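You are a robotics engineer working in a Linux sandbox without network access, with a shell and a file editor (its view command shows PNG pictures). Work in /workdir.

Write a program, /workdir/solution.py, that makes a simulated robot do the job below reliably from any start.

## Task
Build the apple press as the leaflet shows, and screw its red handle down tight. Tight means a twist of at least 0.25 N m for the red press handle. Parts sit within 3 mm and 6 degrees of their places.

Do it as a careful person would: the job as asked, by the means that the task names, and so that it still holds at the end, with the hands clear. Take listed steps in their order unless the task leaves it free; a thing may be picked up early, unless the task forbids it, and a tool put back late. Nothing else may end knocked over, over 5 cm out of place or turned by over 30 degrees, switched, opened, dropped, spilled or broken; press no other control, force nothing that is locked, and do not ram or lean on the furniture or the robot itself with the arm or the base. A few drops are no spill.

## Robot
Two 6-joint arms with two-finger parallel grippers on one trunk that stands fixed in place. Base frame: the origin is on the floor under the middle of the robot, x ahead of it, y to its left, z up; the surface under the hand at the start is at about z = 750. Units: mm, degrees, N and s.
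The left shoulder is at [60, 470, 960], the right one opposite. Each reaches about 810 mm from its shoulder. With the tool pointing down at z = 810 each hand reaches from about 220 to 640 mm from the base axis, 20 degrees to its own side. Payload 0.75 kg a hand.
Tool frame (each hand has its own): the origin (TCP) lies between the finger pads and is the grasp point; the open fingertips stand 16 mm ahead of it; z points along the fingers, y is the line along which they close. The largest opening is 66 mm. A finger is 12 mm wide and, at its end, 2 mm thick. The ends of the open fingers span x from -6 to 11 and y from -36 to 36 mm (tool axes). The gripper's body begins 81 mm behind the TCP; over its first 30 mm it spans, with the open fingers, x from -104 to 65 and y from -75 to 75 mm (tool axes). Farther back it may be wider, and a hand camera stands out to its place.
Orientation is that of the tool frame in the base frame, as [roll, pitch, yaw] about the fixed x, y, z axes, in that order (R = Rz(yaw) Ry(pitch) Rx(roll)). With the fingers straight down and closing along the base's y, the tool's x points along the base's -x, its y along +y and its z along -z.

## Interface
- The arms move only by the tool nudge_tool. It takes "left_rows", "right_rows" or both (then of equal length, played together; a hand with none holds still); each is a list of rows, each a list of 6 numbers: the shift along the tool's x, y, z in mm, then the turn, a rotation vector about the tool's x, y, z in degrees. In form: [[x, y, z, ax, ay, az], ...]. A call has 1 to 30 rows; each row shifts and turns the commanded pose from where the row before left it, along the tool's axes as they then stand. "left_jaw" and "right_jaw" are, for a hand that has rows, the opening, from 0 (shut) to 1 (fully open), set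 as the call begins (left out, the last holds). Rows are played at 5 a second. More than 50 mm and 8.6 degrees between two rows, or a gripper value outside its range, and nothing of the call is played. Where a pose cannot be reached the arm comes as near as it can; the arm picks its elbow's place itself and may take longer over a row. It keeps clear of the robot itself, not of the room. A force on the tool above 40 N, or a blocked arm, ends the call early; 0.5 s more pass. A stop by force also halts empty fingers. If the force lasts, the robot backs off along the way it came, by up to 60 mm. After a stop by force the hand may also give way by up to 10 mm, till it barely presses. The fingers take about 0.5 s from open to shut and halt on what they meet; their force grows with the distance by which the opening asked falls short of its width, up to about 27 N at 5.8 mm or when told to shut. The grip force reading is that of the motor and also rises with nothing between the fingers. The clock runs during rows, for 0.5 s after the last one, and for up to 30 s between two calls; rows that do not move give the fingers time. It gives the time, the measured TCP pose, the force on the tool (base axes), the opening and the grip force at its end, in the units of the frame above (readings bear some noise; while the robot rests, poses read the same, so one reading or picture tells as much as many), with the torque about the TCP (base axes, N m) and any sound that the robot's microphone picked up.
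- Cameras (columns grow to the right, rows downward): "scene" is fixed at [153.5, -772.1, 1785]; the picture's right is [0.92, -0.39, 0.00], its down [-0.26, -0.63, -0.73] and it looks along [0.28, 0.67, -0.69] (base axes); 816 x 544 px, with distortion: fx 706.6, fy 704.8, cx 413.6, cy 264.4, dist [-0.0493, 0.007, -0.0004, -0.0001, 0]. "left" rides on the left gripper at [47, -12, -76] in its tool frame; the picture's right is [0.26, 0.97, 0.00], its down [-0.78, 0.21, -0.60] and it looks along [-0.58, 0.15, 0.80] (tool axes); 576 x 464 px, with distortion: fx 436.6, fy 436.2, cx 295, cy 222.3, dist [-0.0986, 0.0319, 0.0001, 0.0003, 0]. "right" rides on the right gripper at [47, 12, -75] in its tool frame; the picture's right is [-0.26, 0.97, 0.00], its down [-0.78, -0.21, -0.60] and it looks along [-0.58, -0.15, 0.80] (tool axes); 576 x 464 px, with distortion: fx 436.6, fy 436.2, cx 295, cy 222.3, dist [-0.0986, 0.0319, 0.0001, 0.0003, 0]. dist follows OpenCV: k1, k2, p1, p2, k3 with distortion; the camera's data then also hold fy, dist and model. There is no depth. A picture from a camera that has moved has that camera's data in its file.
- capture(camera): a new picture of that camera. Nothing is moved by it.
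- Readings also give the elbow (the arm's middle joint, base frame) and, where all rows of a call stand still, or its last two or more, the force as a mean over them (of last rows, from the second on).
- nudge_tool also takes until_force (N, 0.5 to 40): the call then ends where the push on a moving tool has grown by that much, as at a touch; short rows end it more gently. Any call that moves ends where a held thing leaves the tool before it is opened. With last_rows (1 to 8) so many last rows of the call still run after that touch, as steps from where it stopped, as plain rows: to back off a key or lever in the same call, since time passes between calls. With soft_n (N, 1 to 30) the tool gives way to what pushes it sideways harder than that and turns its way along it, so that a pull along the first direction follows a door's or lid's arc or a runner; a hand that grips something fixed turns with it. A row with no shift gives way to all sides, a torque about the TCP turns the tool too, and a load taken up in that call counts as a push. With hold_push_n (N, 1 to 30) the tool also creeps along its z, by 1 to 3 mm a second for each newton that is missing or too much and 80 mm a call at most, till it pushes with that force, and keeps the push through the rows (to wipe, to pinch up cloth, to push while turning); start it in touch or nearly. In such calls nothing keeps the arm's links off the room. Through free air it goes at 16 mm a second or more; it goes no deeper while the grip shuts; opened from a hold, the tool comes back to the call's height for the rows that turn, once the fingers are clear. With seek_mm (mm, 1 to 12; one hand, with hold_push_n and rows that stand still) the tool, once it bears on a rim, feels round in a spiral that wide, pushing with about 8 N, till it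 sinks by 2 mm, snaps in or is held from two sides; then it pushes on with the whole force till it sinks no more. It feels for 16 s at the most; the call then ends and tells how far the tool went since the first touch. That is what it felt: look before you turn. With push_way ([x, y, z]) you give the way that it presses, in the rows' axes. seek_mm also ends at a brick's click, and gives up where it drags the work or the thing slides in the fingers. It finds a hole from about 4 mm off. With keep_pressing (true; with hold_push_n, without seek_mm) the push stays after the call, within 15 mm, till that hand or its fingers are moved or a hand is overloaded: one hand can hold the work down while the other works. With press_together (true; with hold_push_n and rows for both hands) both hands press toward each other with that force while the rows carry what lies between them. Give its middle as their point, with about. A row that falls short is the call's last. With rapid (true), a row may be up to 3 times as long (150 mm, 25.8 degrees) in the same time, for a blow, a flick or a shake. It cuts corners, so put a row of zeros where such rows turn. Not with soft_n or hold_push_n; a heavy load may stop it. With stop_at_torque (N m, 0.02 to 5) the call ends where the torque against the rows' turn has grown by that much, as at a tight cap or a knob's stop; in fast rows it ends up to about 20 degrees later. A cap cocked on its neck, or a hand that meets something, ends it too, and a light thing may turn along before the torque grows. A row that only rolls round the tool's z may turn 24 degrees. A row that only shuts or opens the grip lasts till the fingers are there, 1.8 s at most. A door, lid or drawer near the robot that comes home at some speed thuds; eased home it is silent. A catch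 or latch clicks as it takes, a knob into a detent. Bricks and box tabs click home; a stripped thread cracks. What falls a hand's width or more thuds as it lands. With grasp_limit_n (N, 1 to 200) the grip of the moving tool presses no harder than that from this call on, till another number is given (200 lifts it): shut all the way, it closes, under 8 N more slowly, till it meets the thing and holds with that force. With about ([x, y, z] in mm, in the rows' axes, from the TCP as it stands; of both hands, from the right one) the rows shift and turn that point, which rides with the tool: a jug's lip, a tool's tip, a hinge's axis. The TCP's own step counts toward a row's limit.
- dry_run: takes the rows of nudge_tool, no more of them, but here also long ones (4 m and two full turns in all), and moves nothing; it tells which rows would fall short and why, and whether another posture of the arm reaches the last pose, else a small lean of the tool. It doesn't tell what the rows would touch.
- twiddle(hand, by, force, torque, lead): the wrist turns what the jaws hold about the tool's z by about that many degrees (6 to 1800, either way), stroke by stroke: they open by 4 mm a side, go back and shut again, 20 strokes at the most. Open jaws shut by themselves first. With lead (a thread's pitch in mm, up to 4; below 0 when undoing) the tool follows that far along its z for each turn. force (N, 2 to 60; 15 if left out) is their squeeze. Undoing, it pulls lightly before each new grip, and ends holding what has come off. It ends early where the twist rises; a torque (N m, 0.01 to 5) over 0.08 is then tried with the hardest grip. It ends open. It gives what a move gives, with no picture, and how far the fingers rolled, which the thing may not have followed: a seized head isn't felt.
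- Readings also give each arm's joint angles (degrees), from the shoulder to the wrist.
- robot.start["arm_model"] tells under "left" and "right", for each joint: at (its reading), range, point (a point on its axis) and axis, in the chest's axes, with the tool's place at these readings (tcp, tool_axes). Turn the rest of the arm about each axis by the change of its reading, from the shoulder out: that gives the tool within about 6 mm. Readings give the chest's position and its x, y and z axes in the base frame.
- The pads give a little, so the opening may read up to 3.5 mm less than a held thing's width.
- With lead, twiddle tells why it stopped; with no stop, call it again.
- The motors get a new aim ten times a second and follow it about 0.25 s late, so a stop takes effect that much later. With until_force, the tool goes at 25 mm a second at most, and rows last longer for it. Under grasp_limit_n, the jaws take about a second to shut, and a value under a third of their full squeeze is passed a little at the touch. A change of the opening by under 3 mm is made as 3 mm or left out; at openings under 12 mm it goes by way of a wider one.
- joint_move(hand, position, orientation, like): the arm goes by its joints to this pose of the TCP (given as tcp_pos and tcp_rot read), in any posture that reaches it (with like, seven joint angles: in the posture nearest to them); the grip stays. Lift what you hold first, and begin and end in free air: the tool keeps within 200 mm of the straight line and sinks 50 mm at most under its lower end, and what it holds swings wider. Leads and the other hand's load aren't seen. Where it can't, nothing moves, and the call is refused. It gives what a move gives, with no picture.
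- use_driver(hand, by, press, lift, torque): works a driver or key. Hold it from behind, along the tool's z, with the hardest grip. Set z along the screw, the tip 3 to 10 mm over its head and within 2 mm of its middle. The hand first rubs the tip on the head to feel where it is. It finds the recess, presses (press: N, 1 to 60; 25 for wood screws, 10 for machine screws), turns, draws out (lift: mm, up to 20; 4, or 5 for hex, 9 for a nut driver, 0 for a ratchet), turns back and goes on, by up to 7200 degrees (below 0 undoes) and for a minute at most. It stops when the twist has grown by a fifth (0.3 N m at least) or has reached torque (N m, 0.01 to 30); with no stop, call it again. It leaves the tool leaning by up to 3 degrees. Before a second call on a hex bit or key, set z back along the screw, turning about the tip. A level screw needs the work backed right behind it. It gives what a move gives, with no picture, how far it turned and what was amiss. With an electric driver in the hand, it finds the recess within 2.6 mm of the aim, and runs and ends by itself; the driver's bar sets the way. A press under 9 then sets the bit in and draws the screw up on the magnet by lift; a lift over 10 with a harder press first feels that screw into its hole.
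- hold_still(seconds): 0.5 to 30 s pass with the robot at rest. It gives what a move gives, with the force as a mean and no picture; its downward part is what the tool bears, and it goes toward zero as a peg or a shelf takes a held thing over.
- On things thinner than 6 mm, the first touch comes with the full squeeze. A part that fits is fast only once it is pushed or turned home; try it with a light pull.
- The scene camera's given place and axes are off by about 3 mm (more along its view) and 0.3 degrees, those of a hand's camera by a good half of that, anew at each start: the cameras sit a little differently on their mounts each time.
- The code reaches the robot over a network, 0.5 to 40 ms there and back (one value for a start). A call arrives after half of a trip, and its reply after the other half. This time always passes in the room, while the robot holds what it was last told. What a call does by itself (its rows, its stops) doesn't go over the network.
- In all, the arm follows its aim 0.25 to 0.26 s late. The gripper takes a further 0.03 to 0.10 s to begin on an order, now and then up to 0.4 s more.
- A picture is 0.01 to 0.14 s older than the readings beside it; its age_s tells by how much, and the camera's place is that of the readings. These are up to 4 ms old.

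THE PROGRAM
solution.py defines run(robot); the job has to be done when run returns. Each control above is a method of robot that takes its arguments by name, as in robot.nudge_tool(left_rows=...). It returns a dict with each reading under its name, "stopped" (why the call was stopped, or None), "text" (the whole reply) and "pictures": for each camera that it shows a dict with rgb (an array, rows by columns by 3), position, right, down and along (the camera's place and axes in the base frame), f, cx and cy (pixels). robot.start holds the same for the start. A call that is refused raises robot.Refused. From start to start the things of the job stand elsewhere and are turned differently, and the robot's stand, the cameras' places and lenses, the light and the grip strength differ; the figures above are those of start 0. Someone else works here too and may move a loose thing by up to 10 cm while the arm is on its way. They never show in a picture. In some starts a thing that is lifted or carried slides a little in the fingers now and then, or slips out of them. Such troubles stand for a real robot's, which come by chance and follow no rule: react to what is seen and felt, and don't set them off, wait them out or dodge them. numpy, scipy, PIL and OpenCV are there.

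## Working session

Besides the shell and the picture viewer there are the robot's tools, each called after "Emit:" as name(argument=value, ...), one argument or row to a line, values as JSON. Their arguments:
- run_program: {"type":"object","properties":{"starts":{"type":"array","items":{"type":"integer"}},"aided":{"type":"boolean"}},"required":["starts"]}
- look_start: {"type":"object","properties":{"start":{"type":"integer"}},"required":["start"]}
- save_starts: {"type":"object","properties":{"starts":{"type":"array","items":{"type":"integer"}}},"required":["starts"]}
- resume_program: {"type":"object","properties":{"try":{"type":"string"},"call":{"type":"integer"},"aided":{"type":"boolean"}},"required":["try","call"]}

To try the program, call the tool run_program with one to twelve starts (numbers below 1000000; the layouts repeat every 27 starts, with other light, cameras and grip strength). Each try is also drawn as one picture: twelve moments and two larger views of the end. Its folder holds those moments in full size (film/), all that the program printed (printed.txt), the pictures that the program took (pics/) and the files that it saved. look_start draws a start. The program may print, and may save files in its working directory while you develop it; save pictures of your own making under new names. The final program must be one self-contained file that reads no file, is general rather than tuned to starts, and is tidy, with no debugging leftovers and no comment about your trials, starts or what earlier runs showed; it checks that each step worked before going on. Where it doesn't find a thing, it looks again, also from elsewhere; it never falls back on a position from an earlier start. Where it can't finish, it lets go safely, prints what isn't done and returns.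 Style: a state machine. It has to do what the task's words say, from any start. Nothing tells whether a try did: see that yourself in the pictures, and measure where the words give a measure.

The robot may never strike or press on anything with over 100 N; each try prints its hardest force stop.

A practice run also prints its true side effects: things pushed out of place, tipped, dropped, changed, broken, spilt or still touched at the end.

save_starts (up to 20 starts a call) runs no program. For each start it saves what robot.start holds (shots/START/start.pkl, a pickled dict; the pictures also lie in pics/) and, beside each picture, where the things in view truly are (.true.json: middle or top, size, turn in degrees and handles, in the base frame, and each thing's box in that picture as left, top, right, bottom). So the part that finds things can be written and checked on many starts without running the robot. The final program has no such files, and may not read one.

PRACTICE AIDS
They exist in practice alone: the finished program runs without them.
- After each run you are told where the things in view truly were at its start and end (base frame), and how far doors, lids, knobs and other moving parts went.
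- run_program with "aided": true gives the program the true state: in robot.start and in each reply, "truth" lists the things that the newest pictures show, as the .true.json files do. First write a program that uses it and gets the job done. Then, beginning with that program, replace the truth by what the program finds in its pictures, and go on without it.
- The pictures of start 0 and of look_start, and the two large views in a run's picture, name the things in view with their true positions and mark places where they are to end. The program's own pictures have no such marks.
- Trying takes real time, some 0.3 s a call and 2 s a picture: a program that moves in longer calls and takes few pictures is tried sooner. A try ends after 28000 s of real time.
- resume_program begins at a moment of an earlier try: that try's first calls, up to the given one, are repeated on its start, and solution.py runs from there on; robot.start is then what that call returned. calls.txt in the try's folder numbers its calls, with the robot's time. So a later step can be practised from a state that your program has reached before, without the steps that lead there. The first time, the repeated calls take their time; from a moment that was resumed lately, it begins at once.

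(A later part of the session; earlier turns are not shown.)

```bash
cd /workdir && cat src/j_job.py src/z_run.py
```

```text
# ---------------------------------------------------------------- the job

IN_HAND = (1.4, 0.4, 1.6, 0.7, 2.5, 0.7)
SLID = (5.0, 0.5, 6.0, 0.5, 10.0, 0.5)
TRIES, STROKES = 16, 24
OVER_BAR, SHORT, STROKE_END, TWIST = 42.0, 30.0, 120.0, 0.62


class Job:
    """A state machine: each state is a method that does one step, checks it and gives the next state."""

    def __init__(self, robot):
        self.bench = Bench(robot)
        self.finder, self.planner = Finder(self.bench), Planner(self.bench)
        self.part = self.seat = self.move = self.near = None
        self.slots, self.troubles, self.tries, self.views = list(SLOTS), 0, 0, []
        self.strokes, self.tight = 0, False

    def run(self, state):
        while state:
            try:
                state = self.step(state)
            except Exception as trouble:
                print(f'{state.__name__}: {trouble}')
                self.troubles += 1
                self.tries += 1
                state = self.recover if self.tries < TRIES else self.give_up if self.tries < TRIES + 4 else None
        undone = [part.name for part in self.bench.parts if not part.seated]
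        if undone:
            print('Not in place: ' + ', '.join(undone) + '.')
        print('The press is built and its handle is tight.' if self.tight else 'The handle is not screwed tight.')

    def step(self, state):
        return state()

    # ------------------------------------------------------------ getting to know the table

    def survey(self):
        bench, finder = self.bench, self.finder
        fixed = [bench.stand, bench.mat, bench.rack]
        for picture, camera in finder.tour():
            for thing in fixed + bench.parts:
                if thing.T is None and thing.name != 'stave':
                    finder.spot(picture, camera, thing, finder.area(), least=0.95 if camera is bench.scene else 1.2)
            if all(thing.T is not None for thing in fixed):
                return self.calibrate
        raise Trouble('the stand, the mat or the rack is not found')

    def calibrate(self):
        """Each hand looks at the fixed things from several sides, which shows its joints' errors."""
        bench = self.bench
        for arm in bench.arms:
            earlier = []
            for mark in (bench.stand, bench.rack) * 2 + (bench.stand,):
                if bench.view(arm, mark, (240, 300, 370), earlier):
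                    bench.look(arm.camera)
                    earlier.append(arm.q)
        return self.choose

    # ------------------------------------------------------------ one part after the other

    def choose(self):
        bench = self.bench
        waiting = [part for part in bench.parts if not part.seated]
        self.move, self.near, self.tries, self.views = None, None, 0, []
        if not waiting:
            return self.screw
        self.part = waiting[0]
        name, height = self.part.name, SEATS[self.part.name]
        if name == 'stave':
            self.slots.sort(key=lambda T: -norm((bench.floor.pose() @ T)[:2, 3] - SHOULDERS['left'][:2]))
            self.seat = Place(bench.floor, self.slots[0], (0, 180), [20], 102, True)
            return self.plan
        gates = [SPINDLE + 4 - height] + [COLLAR + 4 - height] * (name in ('pan', 'floor'))
        spout = turn('z', 180 + wrap(yaw_of(bench.stand.T), 90) - yaw_of(bench.stand.T))
        spins = ANGLES[ANGLES % {'pan': 360, 'floor': 90}.get(name, 15) == 0]
        self.seat = Place(bench.stand, shift(z=height) @ spout, spins, gates, None, True)
        if name == 'hoop':
            self.seat = Place(bench.floor, shift(z=height - SEATS['floor']), spins, [21], gates[0] + HOVER, True)
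        return self.inspect if self.part.T is not None else self.search

    def inspect(self):
        """A close look at the part, to see how it lies and what lies by it."""
        bench, finder, part = self.bench, self.finder, self.part
        at = part.pose()[:3, 3]
        arm, near = bench.nearer(at), 140 + 1.1 * part.kind.shape.radius
        if bench.view(arm, part, (near, near + 35), self.views):
            self.views.append(arm.q)
            picture = bench.look(arm.camera)
            finder.review(picture, arm.camera, at, part)
            if part.name == 'stave' and part.parent is bench.rack:
                if bench.measure(picture, arm.camera, part).good:
                    return self.plan
            elif finder.spot(picture, arm.camera, part, finder.area(at), tilt_of(part.pose()) > 50):
                return self.plan
        self.near = part.lose()
        return self.search

    def search(self):
        """Looks for a part whose place is not known."""
        finder = self.finder
        self.spend()
        for picture, camera in finder.tour(self.near):
            if finder.spot(picture, camera, self.part, finder.area(), True, 1.05):
                self.views = []
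                return self.inspect
        raise Trouble(f'the {self.part.name} is not found')

    def spend(self):
        """Counts a try at the present part."""
        self.tries += 1
        if self.tries >= TRIES:
            raise Trouble(f'too many tries at the {self.part.name}')

    def plan(self):
        self.spend()
        parts = [part for part in self.bench.parts if part.name == self.part.name and not part.seated]
        strays = [part for part in parts if part.parent is not self.bench.rack]
        self.move = self.planner.plan(strays or parts, self.seat)
        self.part, self.views = self.move.part, []
        return self.approach

    def approach(self):
        """Takes the hand over the part for a last look at it."""
        bench, finder, move = self.bench, self.finder, self.move
        arm, part = move.arm, move.part
        at = part.pose()[:3, 3]
        hover = joints_like(arm.side, part.pose() @ move.grasp @ shift(z=-BACK_OFF), move.pick_posture)
        wide = bench.clearance(arm, hover[None], bench.obstacles(), WIDEST)[0] > 8
        bench.visit(arm, hover, WIDEST if wide else move.opening, [move.pick_posture])
        picture = bench.look(arm.camera)
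        if not bench.measure(picture, arm.camera, part).good:
            raise Trouble(f'the {part.name} is not where it was')
        return self.plan if finder.review(picture, arm.camera, at, part) else self.grasp

    def take(self, opening):
        """Goes in with the jaws this wide, and shuts them on the part."""
        move = self.move
        arm, part = move.arm, move.part
        tool = part.pose() @ move.grasp
        self.bench.open(arm, opening)
        arm.settle(tool @ shift(z=-BACK_OFF), tool @ shift(z=-22), within=2.5)
        arm.settle(tool, within=1.3)
        arm.jaws(0)
        if not move.width - 4.5 < arm.opening < move.width + 3 or arm.opening < 0.6:
            arm.jaws(opening)
            raise Trouble(f'the fingers missed the {part.name}')
        part.put(arm, inv(move.grasp), self.play(IN_HAND), move.grasp)
        arm.held, move.width = part, arm.opening
        return tool

    def grasp(self):
        self.move.arm.glide(shift(z=LIFT) @ self.take(self.move.opening), step=7)
        return self.carry

    def play(self, spread):
        """How loosely a part sits in the fingers: the farther off its middle it is held, the more it droops."""
        droop = 0.08 * abs(inv(self.move.grasp)[1, 3]) + 1.0 * (self.move.part.name != 'stave')
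        return np.add(spread, (0, 0, 0, droop, droop / 3, droop / 3))

    def tool(self, height, offset=np.eye(4)):
        """The tool's pose that puts the held part this high over its place."""
        return self.move.place.pose() @ shift(z=height) @ offset @ inv(self.move.part.T)

    def hover(self, height, within):
        self.move.arm.settle(self.tool(height), within=within, point=self.move.part.T[:3, 3])

    def height(self):
        return (inv(self.move.place.pose()) @ self.move.part.pose())[2, 3]

    def holding(self):
        return self.move.arm.opening > max(0.5 * self.move.width, self.move.width - 5)

    def carry(self):
        """Takes the part over its place, and the other hand to where it can watch."""
        bench, move = self.bench, self.move
        arm, part, place = move.arm, move.part, move.place
        heights = (place.rise, place.gates[-1] + 8, move.drop)
        postures = [joints_like(arm.side, self.tool(height), move.place_posture) for height in heights]
        bench.travel(arm, postures[0], postures[1:])
        if not self.holding():
            raise Trouble(f'the {part.name} has left the fingers')
        cases = [(part, place.pose() @ shift(z=height), arm.bodies(q)) for height, q in zip(heights[:2], postures)]
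        cases.append((place.parent, place.parent.pose(), arm.bodies(postures[0])))
        leaving = joints_like(arm.side, self.tool(0) @ shift(z=-BACK_OFF), postures[2])
        watcher = bench.other(arm)
        q = bench.viewpoint(watcher, cases[:2 + (place.parent is not bench.mat)], (200, 250, 310, 380),
                            arm.bodies(postures[2]) + arm.bodies(leaving, WIDEST), self.views)
        if q is None:
            raise Trouble(f'no view of the held {part.name}')
        self.views.append(q)
        bench.visit(watcher, q)
        bench.travel(arm, postures[0])
        return self.align

    def watch(self):
        """Measures the held part with the other hand's camera and, if that shows little of it, with the hand's own."""
        bench, part, arm = self.bench, self.move.part, self.move.arm
        pictures, seen = {}, 0
        for slid in (False, True):
            if slid:
                part.loosen(self.play(SLID), inv(part.T))
            for camera in [bench.other(arm).camera] + [arm.camera] * int(arm.opening > 15):
                if seen < 65:
                    pictures[camera] = pictures.get(camera) or bench.look(camera)
                    fit = bench.measure(pictures[camera], camera, part, *((0.66, 36) if slid else (0.55, 24)))
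                    seen += fit.count * fit.good
            if seen:
                return pictures[bench.other(arm).camera]
        raise Trouble(f'the held {part.name} is not seen')

    def align(self):
        bench, move = self.bench, self.move
        picture = self.watch()
        slid = twist(move.part.T @ move.grasp)
        crowded = not move.place.final and self.finder.review(picture, bench.other(move.arm).camera,
                                                              move.place.pose()[:3, 3], move.part)
        if crowded or norm(slid[:3]) > 5 or norm(slid[3:]) > 8:
            return self.redirect
        self.hover(move.place.rise, 2.0)
        return self.lower

    def redirect(self):
        """Finds the way on for the part as it now sits in the fingers: to its seat or, after many tries, aside."""
        move, bench = self.move, self.bench
        self.spend()
        seats = [self.seat] * (move.arm is bench.left and move.place.final and len(self.views) < 4)
        onward = self.planner.onward(move, seats) or self.planner.onward(move, self.planner.stages(move.part))
        if onward is None:
            raise Trouble(f'no place for the held {move.part.name}')
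        self.move = onward
        return self.carry

    def sink(self, height, push=0.0):
        """Lowers the part in short stages; False where it meets something on the way."""
        arm = self.move.arm
        stages = np.linspace(self.height(), height, int(abs(self.height() - height) / 30) + 2)[1:]
        for stage in stages:
            for _ in range(2):
                stopped = arm.glide(self.tool(stage), step=7, push=push * (stage == height), free=height > self.move.drop)
                if not self.holding():
                    raise Trouble(f'the {self.move.part.name} has left the fingers')
                if stopped:
                    raise Trouble(f'the {self.move.part.name} has met something')
                if self.height() < stage + 4:
                    break
            else:
                return False
        return True

    def wiggle(self, height):
        """Works the part about a little under a light push; True once it has gone down."""
        arm = self.move.arm
        for reach in (1.5, 3.0):
            level = self.height() - 5
            arm.glide(*[self.tool(level, small(np.r_[reach * c, reach * s, 0, reach * s / 2, -reach * c / 2, reach * c * s * 2]))
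                        for c, s, _ in circle(1, 0, 8)], free=False)
            if self.height() < level + 2 and self.sink(height, 3):
                return True
        return False

    def lower(self):
        place, drop = self.move.place, self.move.drop
        for gate, then in zip(place.gates, place.gates[1:] + [0]):
            if gate == place.gates[-1] and place.rise > gate + 40:
                if not self.sink(gate + 6):
                    raise Trouble('stuck on the way')
                self.watch()
            self.hover(gate, 0.9)
            goal = then + 6 if then else drop
            if not (self.sink(goal, 3 * (then == 0)) or self.wiggle(goal)):
                raise Trouble(f'the {self.move.part.name} is stuck {self.height():.0f} mm over its place')
        return self.release

    def release(self):
        move = self.move
        arm, part = move.arm, move.part
        arm.glide(arm.pose(), free=False)
        arm.jaws(release_opening(move.width + 1))
        arm.held = None
        part.put(move.place.parent, move.place.T, (0.8, 0.8, 3, 1.2, 1.2, 2))
        arm.glide(arm.pose() @ shift(z=-BACK_OFF), step=6)
        return self.check

    def check(self):
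        """Looks whether the part is in its place; from elsewhere too, if it does not seem so."""
        bench, part, place = self.bench, self.move.part, self.move.place
        arm, views = bench.other(self.move.arm), []
        for attempt in range(3):
            if attempt:
                part.put(place.parent, place.T, (1, 1, 5, 3, 3, 3))
                bench.park(bench.other(arm))
                bench.view(arm, part, (200, 250, 310), views)
            views.append(arm.q)
            good = bench.measure(bench.look(arm.camera), arm.camera, part).good
            off = twist(inv(place.T) @ part.T)
            if good and abs(off[2]) < 3.2 and norm(off[3:5]) < 4:
                break
            if not place.final and part.name != 'stave':
                self.views = []
                return self.inspect
            arm = bench.other(arm) if attempt else arm
        else:
            if good and norm(off[:2]) < 4 and self.tries < TRIES / 2:
                return self.reseat
            if not good or abs(off[2]) > 6:
                raise Trouble(f'the {part.name} is not in its place')
        if part.name == 'stave':
            part.put(place.parent, place.T, IN_SLOT)
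        if not place.final:
            return self.plan
        part.seated = True
        self.slots = self.slots[part.name == 'stave':]
        return self.choose

    def reseat(self):
        """Takes hold of a part that has not gone all the way down, and works it home."""
        move = self.move
        self.spend()
        opening = release_opening(move.width + 3)
        hover = move.part.pose() @ move.grasp @ shift(z=-BACK_OFF)
        self.bench.visit(move.arm, joints_like(move.arm.side, hover, move.place_posture), opening)
        self.take(opening)
        self.wiggle(move.drop / 2)
        return self.release

    # ------------------------------------------------------------ the handle

    def fork(self):
        """The tool's pose, unrolled, with its open fingers astride the handle; it leans only as far as it must."""
        left = self.bench.left
        at = apply(self.bench.handle.pose(), (0, 0, BAR))
        out = at - SHOULDERS['left']
        for lean in range(0, 31, 2):
            F = pose(at) @ turn('z', np.arctan2(out[1], out[0]) / RAD) @ turn('y', 180 - lean)
            F = F @ shift(z=35 * np.sin(lean * RAD) - 2)
            if left.slack(joints_for('left', np.array([F, F @ shift(z=-OVER_BAR)]), False)).min() > 14 - lean / 3:
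                return F
        raise Trouble('the handle is out of reach')

    def astride(self, F):
        """The roll at which the fingers can go down on both sides of the bar, a little short of it."""
        x, y, _ = self.bench.handle.pose()[:3, 0] @ F[:3, :3]
        return wrap(np.arctan2(y, x) / RAD + 60 - SHORT - STROKE_END + 160, 180) + STROKE_END - 160

    def rolled(self, F):
        return yaw_of(inv(F) @ self.bench.left.pose())

    def gap(self):
        """Looks at the handle; gives its height over the washer."""
        bench = self.bench
        if not any([bench.measure(bench.look(arm.camera), arm.camera, bench.handle, 0.6, 30).good for arm in bench.arms]):
            raise Trouble('the handle is not seen on the spindle')
        return (inv(bench.stand.pose()) @ bench.handle.pose())[2, 3] - SCREWED

    def screw(self):
        """Takes the open hand over the handle."""
        bench = self.bench
        F = self.fork()
        bench.visit(bench.left, joints_for('left', F @ turn('z', self.astride(F)) @ shift(z=-OVER_BAR), False))
        return self.stroke

    def stroke(self):
        """Half a turn: the fingers go down astride the bar and push it round; near the end, step by step."""
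        bench, arm, handle = self.bench, self.bench.left, self.bench.handle
        gap, F = self.gap(), self.fork()
        self.strokes += 1
        if self.strokes > STROKES:
            self.tries = TRIES
            raise Trouble('the handle does not go down')
        start = at = self.rolled(F) + wrap(self.astride(F) - self.rolled(F), 180)
        arm.settle(F @ turn('z', at) @ shift(z=-OVER_BAR), F @ turn('z', at), within=2)
        borne = 0.0
        while at < STROKE_END and borne < TWIST:
            step = 3 if borne > 0.2 else 12 if gap < 1.8 else 360
            at, before = min(at + step, STROKE_END), at
            borne = arm.roll(F, before, at, stop_at_torque=1.5 * TWIST)
        at = self.rolled(F)
        turned = max(0, at - start - SHORT)
        T = inv(bench.stand.pose()) @ handle.pose()
        handle.put(bench.stand, shift(z=T[2, 3] - PITCH * turned / 360) @ turn('z', yaw_of(T) - turned), (0.3, 0.3, 0.6, 1, 1, 8))
        arm.glide(F @ turn('z', at - SHORT), F @ turn('z', at - SHORT) @ shift(z=-OVER_BAR))
        if borne >= TWIST:
            return self.finish
        F = self.fork()
        arm.roll(F @ shift(z=-OVER_BAR), at - SHORT, self.astride(F))
        return self.stroke

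    def finish(self):
        gap = self.gap()
        if gap > 2.5:
            raise Trouble(f'the handle is stiff {gap:.0f} mm over the washer')
        self.tight = True
        return self.withdraw

    def withdraw(self):
        for arm in self.bench.arms:
            self.bench.park(arm)
        return None

    # ------------------------------------------------------------ when a step has not worked

    def back_off(self, arm):
        """Draws an empty hand back along its fingers, if it is close to something."""
        if self.bench.clearance(arm, arm.q[None], self.bench.obstacles())[0] < 10:
            arm.glide(arm.pose() @ shift(z=-BACK_OFF), step=6)

    def recover(self):
        """Gets the hands free, and goes on from what is known now."""
        bench, move, part = self.bench, self.move, self.part
        if self.tight:
            return self.withdraw
        if part is None:
            return self.survey
        if move and move.arm.held and self.holding():
            if self.height() < move.place.rise - 5 and self.views:
                move.arm.glide(shift(z=move.place.rise - self.height()) @ move.arm.pose(), step=7)
            part.loosen(self.play(IN_HAND), inv(part.T))
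            return self.redirect
        self.views = []
        if move and move.arm.held:
            self.near, move.arm.held = part.lose(), None
        for arm in bench.arms:
            self.back_off(arm)
        if part.seated:
            part.loosen((0, 0, 1, 0, 0, 30))
            return self.screw
        return self.inspect if part.T is not None else self.search

    def give_up(self):
        """Puts down what is held, as low over a free place as can be, and withdraws."""
        move = self.move
        if move and move.arm.held and self.holding():
            self.move = self.planner.onward(move, self.planner.stages(move.part))
            if self.move:
                self.bench.travel(move.arm, joints_like(move.arm.side, self.tool(self.move.place.rise), self.move.place_posture))
                self.sink(self.move.drop)
                self.release()
        for arm in self.bench.arms:
            self.back_off(arm)
        return self.withdraw


def run(robot):
    job = Job(robot)
    job.run(job.survey)
```

```bash
cd /workdir && cat devtail.py build.py mock.py off.py ed.py lg.sh
```

```text
# ======== development tail: logging, overlays, checkpoints
import pickle, os, time, traceback
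np.set_printoptions(suppress=True, precision=2, linewidth=170)
LOGF = None
N = [0]
OVER = {}
def log(*a):
    LOGF.write(f'[{N[0]}] ' + ' '.join(str(x) for x in a) + '\n'); LOGF.flush()
_print = print
def print(*a):
    log('PRINT', *a)
    if not OPTS.get('quiet'): _print(f'[{N[0]}]', *a)
class Proxy:
    def __init__(s, r, start): s.r = r; s.start = start; s.Refused = r.Refused; s.last = start; s.truth = None
    def __getattr__(s, k):
        def f(**a):
            N[0] += 1
            try: rep = getattr(s.r, k)(**a)
            except s.Refused as e:
                N[0] -= 1; log('REFUSED', k, e); raise
            if k == 'capture':
                rep['pictures'][a['camera']]['n'] = N[0]
                if rep.get('truth'): s.truth = rep['truth']
            else:
                s.last = rep
                extra = {x: v for x, v in rep.items() if not x.startswith(('left_', 'right_', 'chest')) and x not in ('t', 'text', 'stopped', 'pictures', 'truth') and 'joints allow' not in x and 'stop' not in x}
                if rep['stopped'] or extra: log('REPLY', k, rep['stopped'], extra)
            return rep
        return f
_pinit = Picture.__init__
def pinit(s, data):
    _pinit(s, data); s.n = data.get('n', 0)
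Picture.__init__ = pinit
def overlay(picture, camera, fit):
    key = f'{picture.n:04d}_{camera.name}'
    if key not in OVER:
        OVER.clear(); OVER[key] = []
    c = fit.contour
    if len(c) and fit.count:
        OVER[key].append(np.c_[c.pixels, fit.weight].astype(np.float32))
        pickle.dump(OVER[key], open(f'ov_{key}.pkl', 'wb'))
_measure = Bench.measure
def measure(s, picture, camera, thing, *a, **k):
    sd = np.sqrt(np.diag(s.prior(camera, thing)[2]))
    fit = _measure(s, picture, camera, thing, *a, **k)
    overlay(picture, camera, fit)
    if fit.count: log(f'  see {camera.name[0]} {thing.name} n{fit.count} s{fit.score:.2f} u{fit.surprise:.0f} d{norm(fit.T[:3,3]):.0f}', 'OK' if fit.good else 'BAD', 'off', fit.off.round(1), 'sd', sd.round(1))
    else: log(f'  see {camera.name[0]} {thing.name} nothing')
    return fit
Bench.measure = measure
_adopt = Bench.adopt
def adopt(s, picture, camera, thing, fit):
    _adopt(s, picture, camera, thing, fit); overlay(picture, camera, fit); W = thing.pose()
    log(f'  found {camera.name[0]} {thing.name} n{fit.count} s{fit.score:.2f}', W[:3, 3].round(1), f'yaw {yaw_of(W):.1f} tilt {tilt_of(W):.1f}')
Bench.adopt = adopt
_glide = Arm.glide
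def glide(s, *t, **k):
    r = _glide(s, *t, **k); d = twist(inv(t[-1]) @ s.pose()); R = t[-1][:3, :3]
    log(f'  glide {s.side[0]} miss', (R @ d[:3]).round(1), (R @ d[3:]).round(1), f"push{k['push']}" if k.get('push') else '', 'F', np.round(s.robot.last[s.side + '_wrist_force']).astype(int), f'w{s.opening}')
    return r
Arm.glide = glide
_swing = Arm.leg
def swing(s, q, *a):
    r = _swing(s, q, *a); log(f'  swing {s.side[0]}', q.round(0), 'miss', (s.q - q).round(1), f'w{s.opening}'); return r
Arm.leg = swing
_roll = Arm.roll
def roll(s, F, a, c, **k):
    r = _roll(s, F, a, c, **k); log(f'  roll {a:.0f} {c:.0f} twist {r:.2f}'); return r
Arm.roll = roll
_jaws = Arm.jaws
def jaws(s, o):
    _jaws(s, o); log(f'  jaws {s.side[0]} {o:.1f} -> {s.opening}')
Arm.jaws = jaws
def nodes(b): return b.belief.nodes
def save(job, state):
    b = job.bench; ns = nodes(b)
    ref = lambda x: None if x is None else ns.index(x)
    d = dict(P=b.belief.P, state=state.__name__, n=N[0], casts=b.casts, last={k: v for k, v in b.robot.last.items() if k != 'pictures'},
             job={k: v for k, v in vars(job).items() if isinstance(v, (int, float, str, dict)) or k in ('slots', 'views', 'near')}, nodes=[], part=ref(job.part), seat=job.seat and dict(vars(job.seat), parent=ref(job.seat.parent)))
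    for x in ns:
        if isinstance(x, Arm): d['nodes'].append(dict(errors=x.errors, read=x.read, order=x.order, lagv=vars(x.lag), strained=x.strained))
        else: d['nodes'].append(dict(parent=ref(x.parent), T=x.T, seated=x.seated))
    pickle.dump(d, open(f'cp_{N[0]:04d}.pkl', 'wb'))
def load(job, d):
    b = job.bench; ns = nodes(b); b.belief.P = d['P']; b.casts = d['casts']; vars(job).update(d['job'])
    for x, v in zip(ns, d['nodes']):
        vars(x).update(v)
        if 'lagv' in v: vars(x.lag).update(v['lagv'])
        if not isinstance(x, Arm): x.parent = None if v['parent'] is None else ns[v['parent']]
    if d.get('seat'):
        job.part = ns[d['part']]; job.seat = Place(None, None, [0], [0]); vars(job.seat).update(d['seat'], parent=ns[d['seat']['parent']])
    b.take(d['last']); b.robot.last = d['last']
class Done(BaseException): pass
def step(s, state):
    b = s.bench; name = state.__name__
    if name in ('choose', 'search', 'inspect') and (name == 'choose' or s.tries) and not any(a.held for a in b.arms): save(s, state)
    seated = sum(p.seated for p in b.parts)
    if name == 'choose' and seated >= int(OPTS.get('stop', 99)) or name == OPTS.get('until') or s.troubles > int(OPTS.get('troubles', 999)): raise Done
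    t = time.process_time(); log(f'== {name} seated {seated} t {b.robot.last["t"]}')
    try: nxt = state()
    except (Trouble, b.robot.Refused): raise
    except Exception: log('BUG', traceback.format_exc()); _print('BUG', traceback.format_exc()[-500:]); raise
    if name == 'plan' and s.move:
        m = s.move; log(f'  move {m.arm.side} {m.part.name} at {m.part.pose()[:3,3].round(0)} w{m.width} lean {180-tilt_of(m.grasp):.0f} merit {m.merit:.1f} final {m.place.final} to {m.place.pose()[:3,3].round(0)}', m.pick_posture.round(0), m.place_posture.round(0))
    if name == 'stroke': T = inv(b.stand.pose()) @ b.handle.pose(); log(f'  handle z {T[2,3]:.1f} yaw {yaw_of(T):.0f}')
    if name in ('lower',): log(f'  height {s.height():.1f}')
    if name == 'check': log('  placed', twist(inv(s.move.place.T) @ s.move.part.T).round(1))
    if name == 'calibrate':
        for a in b.arms: log(a.side, a.errors[0], np.sqrt(np.diag(b.belief.P)[a.rows[:6]]), twist(inv(MOUNTS[a.side]) @ a.camera.T))
    if time.process_time() - t > 5: log(f'  cpu {time.process_time() - t:.0f}')
    return nxt
Job.step = step
def run(robot):
    global LOGF
    LOGF = open('log.txt', 'w'); t0 = time.time()
    if 'resume' in OPTS:
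        folder, n = OPTS['resume'].split(':'); N[0] = int(n)
        start = pickle.load(open(f'/workdir/runs/{folder}/start.pkl', 'rb'))
    else: start = robot.start
    pickle.dump(start, open('start.pkl', 'wb'))
    job = Job(Proxy(robot, start)); state = job.survey
    if 'resume' in OPTS:
        d = pickle.load(open(f'/workdir/runs/{folder}/cp_{int(n):04d}.pkl', 'rb')); load(job, d); state = getattr(job, d['state'])
    try:
        if 'hook' in OPTS:
            g = dict(globals(), job=job, b=job.bench, robot=job.bench.robot); exec(open('/workdir/' + OPTS['hook']).read(), g)
        else: job.run(state)
    except Done: pass
    except Exception: _print(traceback.format_exc()[-1500:])
    _print('seated', sum(p.seated for p in job.bench.parts), 'troubles', job.troubles, 'real', round(time.time() - t0), 'cpu', round(time.process_time()))
    LOGF.close()
"""python3 build.py [dev [KEY=VALUE ...]]: joins src/*.py into solution.py"""
import glob,sys
s=''.join(open(f).read() for f in sorted(glob.glob('/workdir/src/*.py')))
if len(sys.argv)>1:
    opts=dict(a.split('=',1) for a in sys.argv[2:])
    s+=f'\n\nOPTS = {opts!r}\n'+open('/workdir/devtail.py').read()
open('/workdir/solution.py','w').write(s)
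compile(s,'solution.py','exec'); print(len(s.splitlines()),'lines')
"""mock.py LAYOUT [skip=N] [slip=NAME:K] [move=NAME] : kinematic stand-in for the simulator, to shake out logic errors. Logs to /tmp/mock_LAYOUT/"""
import sys,os,json,pickle,glob,cv2,numpy as np
from dev import start as load_start
I=int(sys.argv[1]); O=dict(a.split('=',1) for a in sys.argv[2:])
S0=load_start(I); TR=json.load(open(f'/workdir/shots/{I}/pics/000_scene.true.json'))['things']
for f in sorted(glob.glob('/workdir/src/*.py')): exec(compile(open(f).read(),f,'exec'))
OPTS=O; exec(compile(open('/workdir/devtail.py').read(),'devtail','exec'))
D=f'/tmp/mock_{I}{O.get("tag","")}'; os.system(f'rm -rf {D}; mkdir -p {D}'); os.chdir(D)
COL=dict(mat=(135,159,181),rack=(118,142,165),stand=(45,75,50),pan=(170,170,170),floor=(45,45,45),stave=(190,145,90),hoop=(215,215,215),piston=(50,90,55),washer=(210,160,30),handle=(200,45,45),arm=(35,35,35),table=(205,205,205))
class Mock:
    class Refused(Exception): pass
    def __init__(s):
        s.rng=np.random.default_rng(int(O.get('seed',I))); st=np.array([t['centre'] for t in TR if t['name']=='beech stave']); x,y=st[:,0].min()+170,st[:,1].max()+153
        s.stand=shift(x,y,762); s.rack=shift(x-142.5,y-265.5,762)
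        s.W=[['mat',shift(x-48,y-5,762)],['stand',s.stand],['rack',s.rack]]+[['stave',s.rack@T] for T in HOLES]
        dflt=dict(washer=shift(x-170,y+10,762),handle=shift(x-170,y+120,762)@turn('z',I*40),pan=shift(x+40,y+260,762),floor=shift(x-130,y+330,762),hoop=shift(x+30,y-200,762),piston=shift(x,y-350,762))
        for n in dflt:
            t=[t for t in TR if n in t['name'] and n not in('washer','handle')]
            s.W.append([n,shift(*t[0]['centre'][:2],762)@turn('z',t[0]['yaw']-90*(n=='pan'))@shift(-14*(n=='pan')) if t else dflt[n]])
        s.order={a:np.delete(S0[a+'_joint angles'],2)*SIGNS[a] for a in SHOULDERS}; s.q=dict(s.order); s.w={a:66. for a in SHOULDERS}; s.held={}; s.t=0; s.tq=0; s.count={}
        s.err={a:s.rng.normal(0,1,6)*[.4,.4,.5,1,.8,3] for a in SHOULDERS}; s.ways={a:np.zeros(6) for a in SHOULDERS}; s.lag=Lag(); s.slip=None; s.n=0
        s.rays={c:Picture(d).rays(np.stack(np.meshgrid(np.arange(d['rgb'].shape[1]),np.arange(d['rgb'].shape[0])),-1).reshape(-1,2)).reshape(d['rgb'].shape[:2]+(3,)).astype(np.float32) for c,d in S0['pictures'].items()}
        s.lens={c:Picture(d) for c,d in S0['pictures'].items()}; s.start=dict(s.reply(),pictures=S0['pictures'])
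    def tool(s,a): return tool_at(a,s.q[a]+s.err[a])
    def reply(s,stopped=None):
        r=dict(t=round(s.t,1),stopped=stopped,text='')
        for a in SHOULDERS:
            T=tool_at(a,s.q[a]); r.update({a+'_joint angles':np.insert(s.q[a]*SIGNS[a],2,0),a+'_tcp_pos':T[:3,3],a+'_tcp_rot':Rotation.from_matrix(T[:3,:3]).as_euler('xyz',degrees=True),a+'_gripper_width':round(s.w[a],1),a+'_wrist_torque':-s.tq*T[:3,2],a+'_wrist_force':np.zeros(3)})
        return r
    def go(s,a,q):
        d=q-s.order[a]; s.ways[a]=np.where(np.abs(d)>.05,np.sign(d),s.ways[a]); s.order[a]=q; L=frames(a,q)
        ld=[(5,s.held[a][1][:3,3],KINDS[s.held[a][0][0]].kg)] if a in s.held else []
        s.q[a]=q+s.lag.at(gravity_torques(L,MASSES),gravity_torques(L,ld),s.ways[a])
        if a in s.held: s.held[a][0][1]=s.tool(a)@s.held[a][1]
        s.tq=0; h=[w for w in s.W if w[0]=='handle'][0]; T=inv(h[1])@s.tool(a)
        if a=='left' and s.w[a]>60 and norm(T[:2,3])<9 and T[2,3]<BAR+12 and norm((inv(s.stand)@h[1])[:2,3])<1:
            r=wrap(np.degrees(np.arctan2(T[1,0],T[0,0])),180)
            if r<-60:
                h[1]=h[1]@shift(z=PITCH*(r+60)/360)@turn('z',r+60); s.tq=max(0,(762+156-h[1][2,3])/PITCH*360*.035)
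    def hold_still(s,seconds): s.t+=seconds; return s.reply()
    def joint_move(s,hand,position,orientation,like):
        s.go(hand,np.delete(like,2)*SIGNS[hand]); s.t+=2
        if s.slip is not None and hand in s.held:
            s.slip-=1
            if s.slip<0: s.slip=None; s.drop(hand,True); s.w[hand]=0.
        return s.reply()
    def drop(s,a,wild=False):
        w,_=s.held.pop(a); n,W=w; T=inv(s.stand)@W; seats=[]
        if n=='stave': seats=[s.rack@H for H in HOLES]+[s.stand@shift(z=34)@H for H in SLOTS]
        else: seats=[s.stand@shift(z=SEATS[n])]
        seat=min(seats,key=lambda Z:norm((Z-W)[:2,3])); miss=norm((seat-W)[:2,3])
        if miss<5 and not wild:
            per=KINDS[n].period if n in('stave',) else 90 if n in('pan','floor') else 0; y=yaw_of(inv(seat)@W)
            w[1]=seat@turn('z',y-wrap(y,per) if per else y); log(f'  MOCK seated {n} miss {miss:.1f} z {W[2,3]-seat[2,3]:.1f}')
        else:
            R=turn('z',yaw_of(W)); p=W[:3,3].copy()
            if wild and(n=='stave' or 'topple' in O): R=turn('z',s.rng.uniform(0,360))@TOPPLED[n][int(O.get('topple',0))]
            while wild:
                c=apply(shift(p[0],p[1],763-apply(R,KINDS[n].shape.corners)[:,2].min())@R,KINDS[n].shape.outline(np.array([900.,0,0]))[0])
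                if min(KINDS[m].shape.distance(apply(inv(V),c)).min() for m,V in s.W[1:] if V is not W)>3 and norm(p[:2]-s.stand[:2,3])>110 and abs(p[0]-s.W[0][1][0,3])<130: break
                p[:2]=W[:2,3]+s.rng.normal(0,70,2)
            base=762+18*(not wild and KINDS['rack'].shape.distance(apply(inv(s.rack),[[p[0],p[1],770]]))[0]<0)
            w[1]=shift(p[0],p[1],base-apply(R,KINDS[n].shape.corners)[:,2].min())@R; log(f'  MOCK dropped {n} from {W[2,3]-base:.0f} at',w[1][:3,3].round())
    def nudge_tool(s,**k):
        a='left' if 'left_rows' in k else 'right'; T=tool_at(a,s.order[a])
        if a+'_jaw' in k:
            want=k[a+'_jaw']*66
            if a in s.held and want>s.w[a]+1: s.drop(a)
            if a not in s.held and want<s.w[a]:
                P=np.array([(x,y,z) for y in np.arange(-s.w[a]/2,s.w[a]/2,.25) for x in(-4,3,9) for z in(-4,4,10,14)])
                for w in s.W[3:]:
                    ins=KINDS[w[0]].shape.distance(apply(inv(w[1])@s.tool(a),P))<0
                    if ins.any() and np.ptp(P[ins,1])>want:
                        lo,hi=P[ins,1].min(),P[ins,1].max(); want=hi-lo-.7; s.held[a]=(w,shift(y=-(lo+hi)/2)@inv(s.tool(a))@w[1]); c=s.count[w[0]]=s.count.get(w[0],0)+1
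                        if f'{w[0]}:{c}' in O.get('slip','').split(','): s.slip=int(O.get('after',0))
                        if f'{w[0]}:{c}' in O.get('slide','').split(','): s.held[a]=(w,small([3,0,4,0,12,0])@s.held[a][1])
                        break
            if a not in s.held or want>0: s.w[a]=want
        for row in k[a+'_rows']:
            assert norm(row[:3])<=50 and norm(row[3:])<=8.6,row
            T=T@small(row); q=joints_like(a,T,s.order[a]); s.t+=.2
            if np.isfinite(q).all(): s.go(a,q)
            if s.tq>k.get('stop_at_torque',9)+.1: return s.reply('torque')
        s.t+=.5; return s.reply()
    def capture(s,camera):
        if 'move' in O and s.count.get(O.get('when','pan')) and not s.count.get('moved'):
            s.count['moved']=1; w=[w for w in s.W if w[0]==O['move']][0]; w[1]=shift(*json.loads(O.get('by','[20,70]')))@w[1]@turn('z',30)
        C=s.lens['scene'].told if camera=='scene' else s.tool(camera)@MOUNTS[camera]; V=inv(C); rays=s.rays[camera]; H,Wd=rays.shape[:2]
        depth=np.full((H,Wd),1e9,np.float32); im=np.full((H,Wd,3),(120,105,85),np.float32)
        bodies=[(n,KINDS[n].shape,T) for n,T in s.W]+[('table',TABLE_TOP,shift(x=s.stand[0,3]-448,z=750)),('arm',PLATFORM,np.eye(4))]
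        for a in SHOULDERS:
            L=frames(a,s.q[a]+s.err[a]); bodies+=[('arm',sh,L[5]@shift(y=g*s.w[a]/2)) for g,sh in FINGERS.items()]+[('arm',sh,L[k]) for k,sh in LINK_SHAPES.items() if a!=camera]
        for n,sh,T in bodies:
            B=inv(V@T); eye=B[:3,3]
            for j,cs in enumerate(sh.solids):
                c=apply(V@T,cs)
                if c[:,2].max()<5: continue
                px=s.lens[camera].project(c); (u0,v0),(u1,v1)=(np.maximum(px.min(0)-6,0).astype(int),np.maximum(px.max(0)+6,0).astype(int)) if c[:,2].min()>20 and n not in('mat','table') else((0,0),(Wd,H))
                r=rays[v0:v1,u0:u1]@B[:3,:3].T.astype(np.float32)
                if not r.size: continue
                pl=sh.planes[sh.first[j]:(sh.first+[None])[j+1]].astype(np.float32); rate=r@pl[:,:3].T+1e-9; at=-(pl[:,:3]@eye+pl[:,3]).astype(np.float32)/rate
                en=np.where(rate<0,at,-1e9); k=en.argmax(-1); t=en.max(-1); hit=(t<np.where(rate>0,at,1e9).min(-1))&(t>5)&(t<depth[v0:v1,u0:u1])
                nrm=pl[k[hit],:3]; p=eye+r[hit]*t[hit][:,None]; shade=.68+.32*(nrm@T[:3,:3].T)@unit(np.array([.4,.3,.85])); rr=np.hypot(p[:,0],p[:,1]); top=nrm[:,2]>.99
                hole=lambda Ts,a,b:np.any([(np.abs(apply(inv(Z),p)[:,:2])<(a/2,b/2)).all(1) for Z in Ts],0)
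                dark={'rack':lambda:hole(HOLES,11.5,23.6),'floor':lambda:hole(SLOTS,10.65,22.7)|hole([np.eye(4)],18.6,18.6),'pan':lambda:hole([np.eye(4)],18.6,18.6)|((p[:,0]>80)&(np.abs(p[:,1])<9.7)),'washer':lambda:rr<7.4,'piston':lambda:rr<6.35}.get(n,lambda:False)()
                depth[v0:v1,u0:u1][hit]=t[hit]; im[v0:v1,u0:u1][hit]=np.outer(shade*np.where(top&dark,.45,1),COL[n])
        im=np.clip(cv2.GaussianBlur(im,(0,0),.7)+s.rng.normal(0,1.5,im.shape),0,255).astype(np.uint8); cv2.imwrite(f'p{N[0]:04d}.png',im[...,::-1])
        return dict(pictures={camera:dict(S0['pictures'][camera],rgb=im)})
M=Mock()
_g2=Arm.glide
Arm.glide=lambda s,*t,push=0,**k:_g2(s,*t,**k)
if 'skip' in O:
    _choose=Job.choose; _cal=Job.calibrate
    def calibrate(s):
        r=_cal(s); b=s.bench; used=[]
        for p in b.parts[:int(O['skip'])]:
            if p.name=='stave':
                s.slots.sort(key=lambda T:-norm((b.floor.pose()@T)[:2,3]-SHOULDERS['left'][:2])); Z=s.slots.pop(0); w=[w for w in M.W if w[0]=='stave' and norm((w[1]-p.pose())[:3,3])<25][0]
                w[1]=M.stand@shift(z=34)@turn('z',180)@Z; p.put(b.floor,Z,IN_SLOT)
            else:
                [w for w in M.W if w[0]==p.name][0][1]=M.stand@shift(z=SEATS[p.name])@turn('z',180); p.put(b.stand,shift(z=SEATS[p.name])@turn('z',180+wrap(yaw_of(b.stand.T),90)-yaw_of(b.stand.T)),np.full(6,.3))
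            p.seated=True
        return r
    calibrate.__name__='calibrate'; Job.calibrate=calibrate
_print('mock',I,O); run(M)
"""offline: job,b=cp(RUN,N) loads a checkpoint; the robot is a dummy"""
import glob,pickle,sys,io
for f in sorted(glob.glob('/workdir/src/*.py')): exec(compile(open(f).read(),f,'exec'))
OPTS={}; exec(compile(open('/workdir/devtail.py').read(),'devtail','exec'))
LOGF=sys.stdout; print=_print
import os; os.makedirs('/tmp/off',exist_ok=True); os.chdir('/tmp/off')
class Dummy:
    class Refused(Exception): pass
def cp(run,n):
    r=Dummy(); r.start=pickle.load(open(f'/workdir/runs/{run}/start.pkl','rb')); job=Job(r)
    load(job,pickle.load(open(f'/workdir/runs/{run}/cp_{n:04d}.pkl','rb'))); return job,job.bench
def pic(run,n,b=None):
    d='/workdir/runs/'+run; fs=sorted(glob.glob(d+'/pics/*.png'),key=lambda f:int(os.path.basename(f).split('_')[0])); caps=[int(l.split()[0]) for l in open(d+'/calls.txt') if 'capture' in l]
    f=dict(zip(caps[::-1],fs[::-1]))[n]; name=f[:-4].split('_')[-1]; data=dict(pickle.load(open(d+'/start.pkl','rb'))['pictures'][name],rgb=cv2.imread(f)[...,::-1])
    p=Picture(data); p.name=name
    if b: p.cast=b.casts[name]
    return p
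def setq(arm,q): arm.read=np.array(q,float)-(arm.q-arm.read); arm.causes=arm.causes_at(arm.read); arm.correct(np.zeros(24))
import glob
def rep(prefix, *pairs):
    f = glob.glob(f'/workdir/src/{prefix}*.py')[0] if not prefix.endswith('.py') else '/workdir/' + prefix
    s = open(f).read()
    for a, b in zip(pairs[::2], pairs[1::2]):
        assert s.count(a) == 1, (prefix, s.count(a), a[:80])
        s = s.replace(a, b)
    open(f, 'w').write(s)
#!/bin/bash
# lg.sh RUN from to [width]
awk -v a=$2 -v b=$3 '{n=substr($1,2,length($1)-2)+0; if (n>=a && n<=b) print}' /workdir/runs/$1/log.txt | grep -v "None {.stops so" | sed -E 's/\[ +/[/g; s/  +/ /g; s/\. / /g; s/\.\]/]/g' | cut -c1-${4:-150}
```

```bash
cd /workdir && grep -h "REPLY" runs/023*/log.txt | grep -v "None {" | sed -E 's/^\[[0-9]+\] //' | cut -c1-200 | sort | uniq -c | sort -rn | head -12; grep -h -B3 -A4 "left the tool" runs/023*/log.txt | cut -c1-170 | head -50; grep -h "  see . " runs/023*/log.txt | awk '$8=="OK"||$9=="OK"{s=substr($6,2)+0; n[$4]++; a[$4]+=s; if(s<0.66) l[$4]++} END{for(k in n) print k,n[k],a[k]/n[k],l[k]/n[k]}'
```

```text
      1 REPLY nudge_tool stopped in row 4 (left hand): the force on the tool passed its limit at 40 N (the readings are from after the stop); the commanded pose is now the measured one {}
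      1 REPLY joint_move stopped (right hand): the held thing left the tool; the commanded pose is now the measured one {}
      1 REPLY joint_move stopped (right hand): the held thing left the tool; the commanded pose is now the measured one {'heard': 'thud'}
      1 REPLY joint_move stopped (left hand): the held thing left the tool; the commanded pose is now the measured one {}
      1 REPLY joint_move stopped (left hand): the arm was blocked (hand on something outside); the commanded pose is now the measured one {}
[453]   swing l [-44.   7.  79.  -0.  84.  17.] miss [ 0.2  0.2 -0.2 -0.2 -0.1  0.2] w12.8
[454]   swing l [  0. -64. 156.   0.  38.   0.] miss [ 0.6  0.2 -0.2 -0.4  0.1  0.4] w12.8
[455]   swing r [ 40.  -1. 112.   1.  69. 131.] miss [-0.   0.1  0.  -0.  -0.   0. ] w6.9
[456] REPLY joint_move stopped (right hand): the held thing left the tool; the commanded pose is now the measured one {'heard': 'thud'}
[456]   swing r [ 60.  33.  62.  -0.  85. 150.] miss [-1.5 -2.   4.3  0.  -1.4 -1. ] w0.0
[456] PRINT carry: the right arm was stopped: stopped (right hand): the held thing left the tool; the commanded pose is now the measured one
[456] == recover seated 10 t 650.1
[456] == search seated 10 t 650.1
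[457]   swing r [65. 32. 61. 15. 89. 74.] miss [ 0.1  0.2 -0.3 -0.1  0.2  0.3] w0.0
[458]   jaws r 66.0 -> 65.9
--
[847]   jaws r 0.0 -> 25.1
[848]   glide r miss [-1.   0.9  0.1] [-0.2  0.3  0.2]  F [ 1 -1 -5] w26.2
[848] == carry seated 15 t 1151.0
[849] REPLY joint_move stopped (right hand): the held thing left the tool; the commanded pose is now the measured one {}
[849]   swing l [-30. -55. 145. -27.  25.  39.] miss [-10.1  78.  -50.8   0.    0.   -0. ] w24.2
[849] PRINT carry: the left arm was stopped: stopped (right hand): the held thing left the tool; the commanded pose is now the measured one
[849] == recover seated 15 t 1151.7
[849] == search seated 15 t 1151.7
[850]   swing r [ 11.  16. 100.  19.  65.  11.] miss [ 0.3 -0.1 -0.  -0.3 -0.2  0.2] w0.0
[851]   jaws r 66.0 -> 66.0
--
[943]   jaws l 0.0 -> 28.4
[944]   glide l miss [-3.3  0.7 -4.3] [ 0.6  0.5 -0.3]  F [-2  2 -6] w28.4
[944] == carry seated 17 t 1317.5
[945] REPLY joint_move stopped (left hand): the held thing left the tool; the commanded pose is now the measured one {}
[945]   swing l [-51.  16.  81.   0.  84. 106.] miss [ 0.2  2.9  4.5  0.  -9.1  0. ] w0.0
[945] PRINT carry: the left arm was stopped: stopped (left hand): the held thing left the tool; the commanded pose is now the measured one
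[945] == recover seated 17 t 1319.1
[945] == search seated 17 t 1319.1
[946] REPLY joint_move None {'heard': 'thud, thud'}
[946]   swing l [-63.  13.  92.  31.  55. 151.] miss [ 0.1 -0.3  0.1 -0.1 -0.3  0. ] w0.0
pan 801 0.859675 0.00374532
stand 634 0.766767 0.0694006
washer 48 0.869375 0.0208333
piston 100 0.8494 0.03
hoop 187 0.915348 0
stave 678 0.850015 0.0147493
handle 207 0.891932 0.00966184
floor 686 0.77691 0.0218659
rack 367 0.75109 0.122616
```

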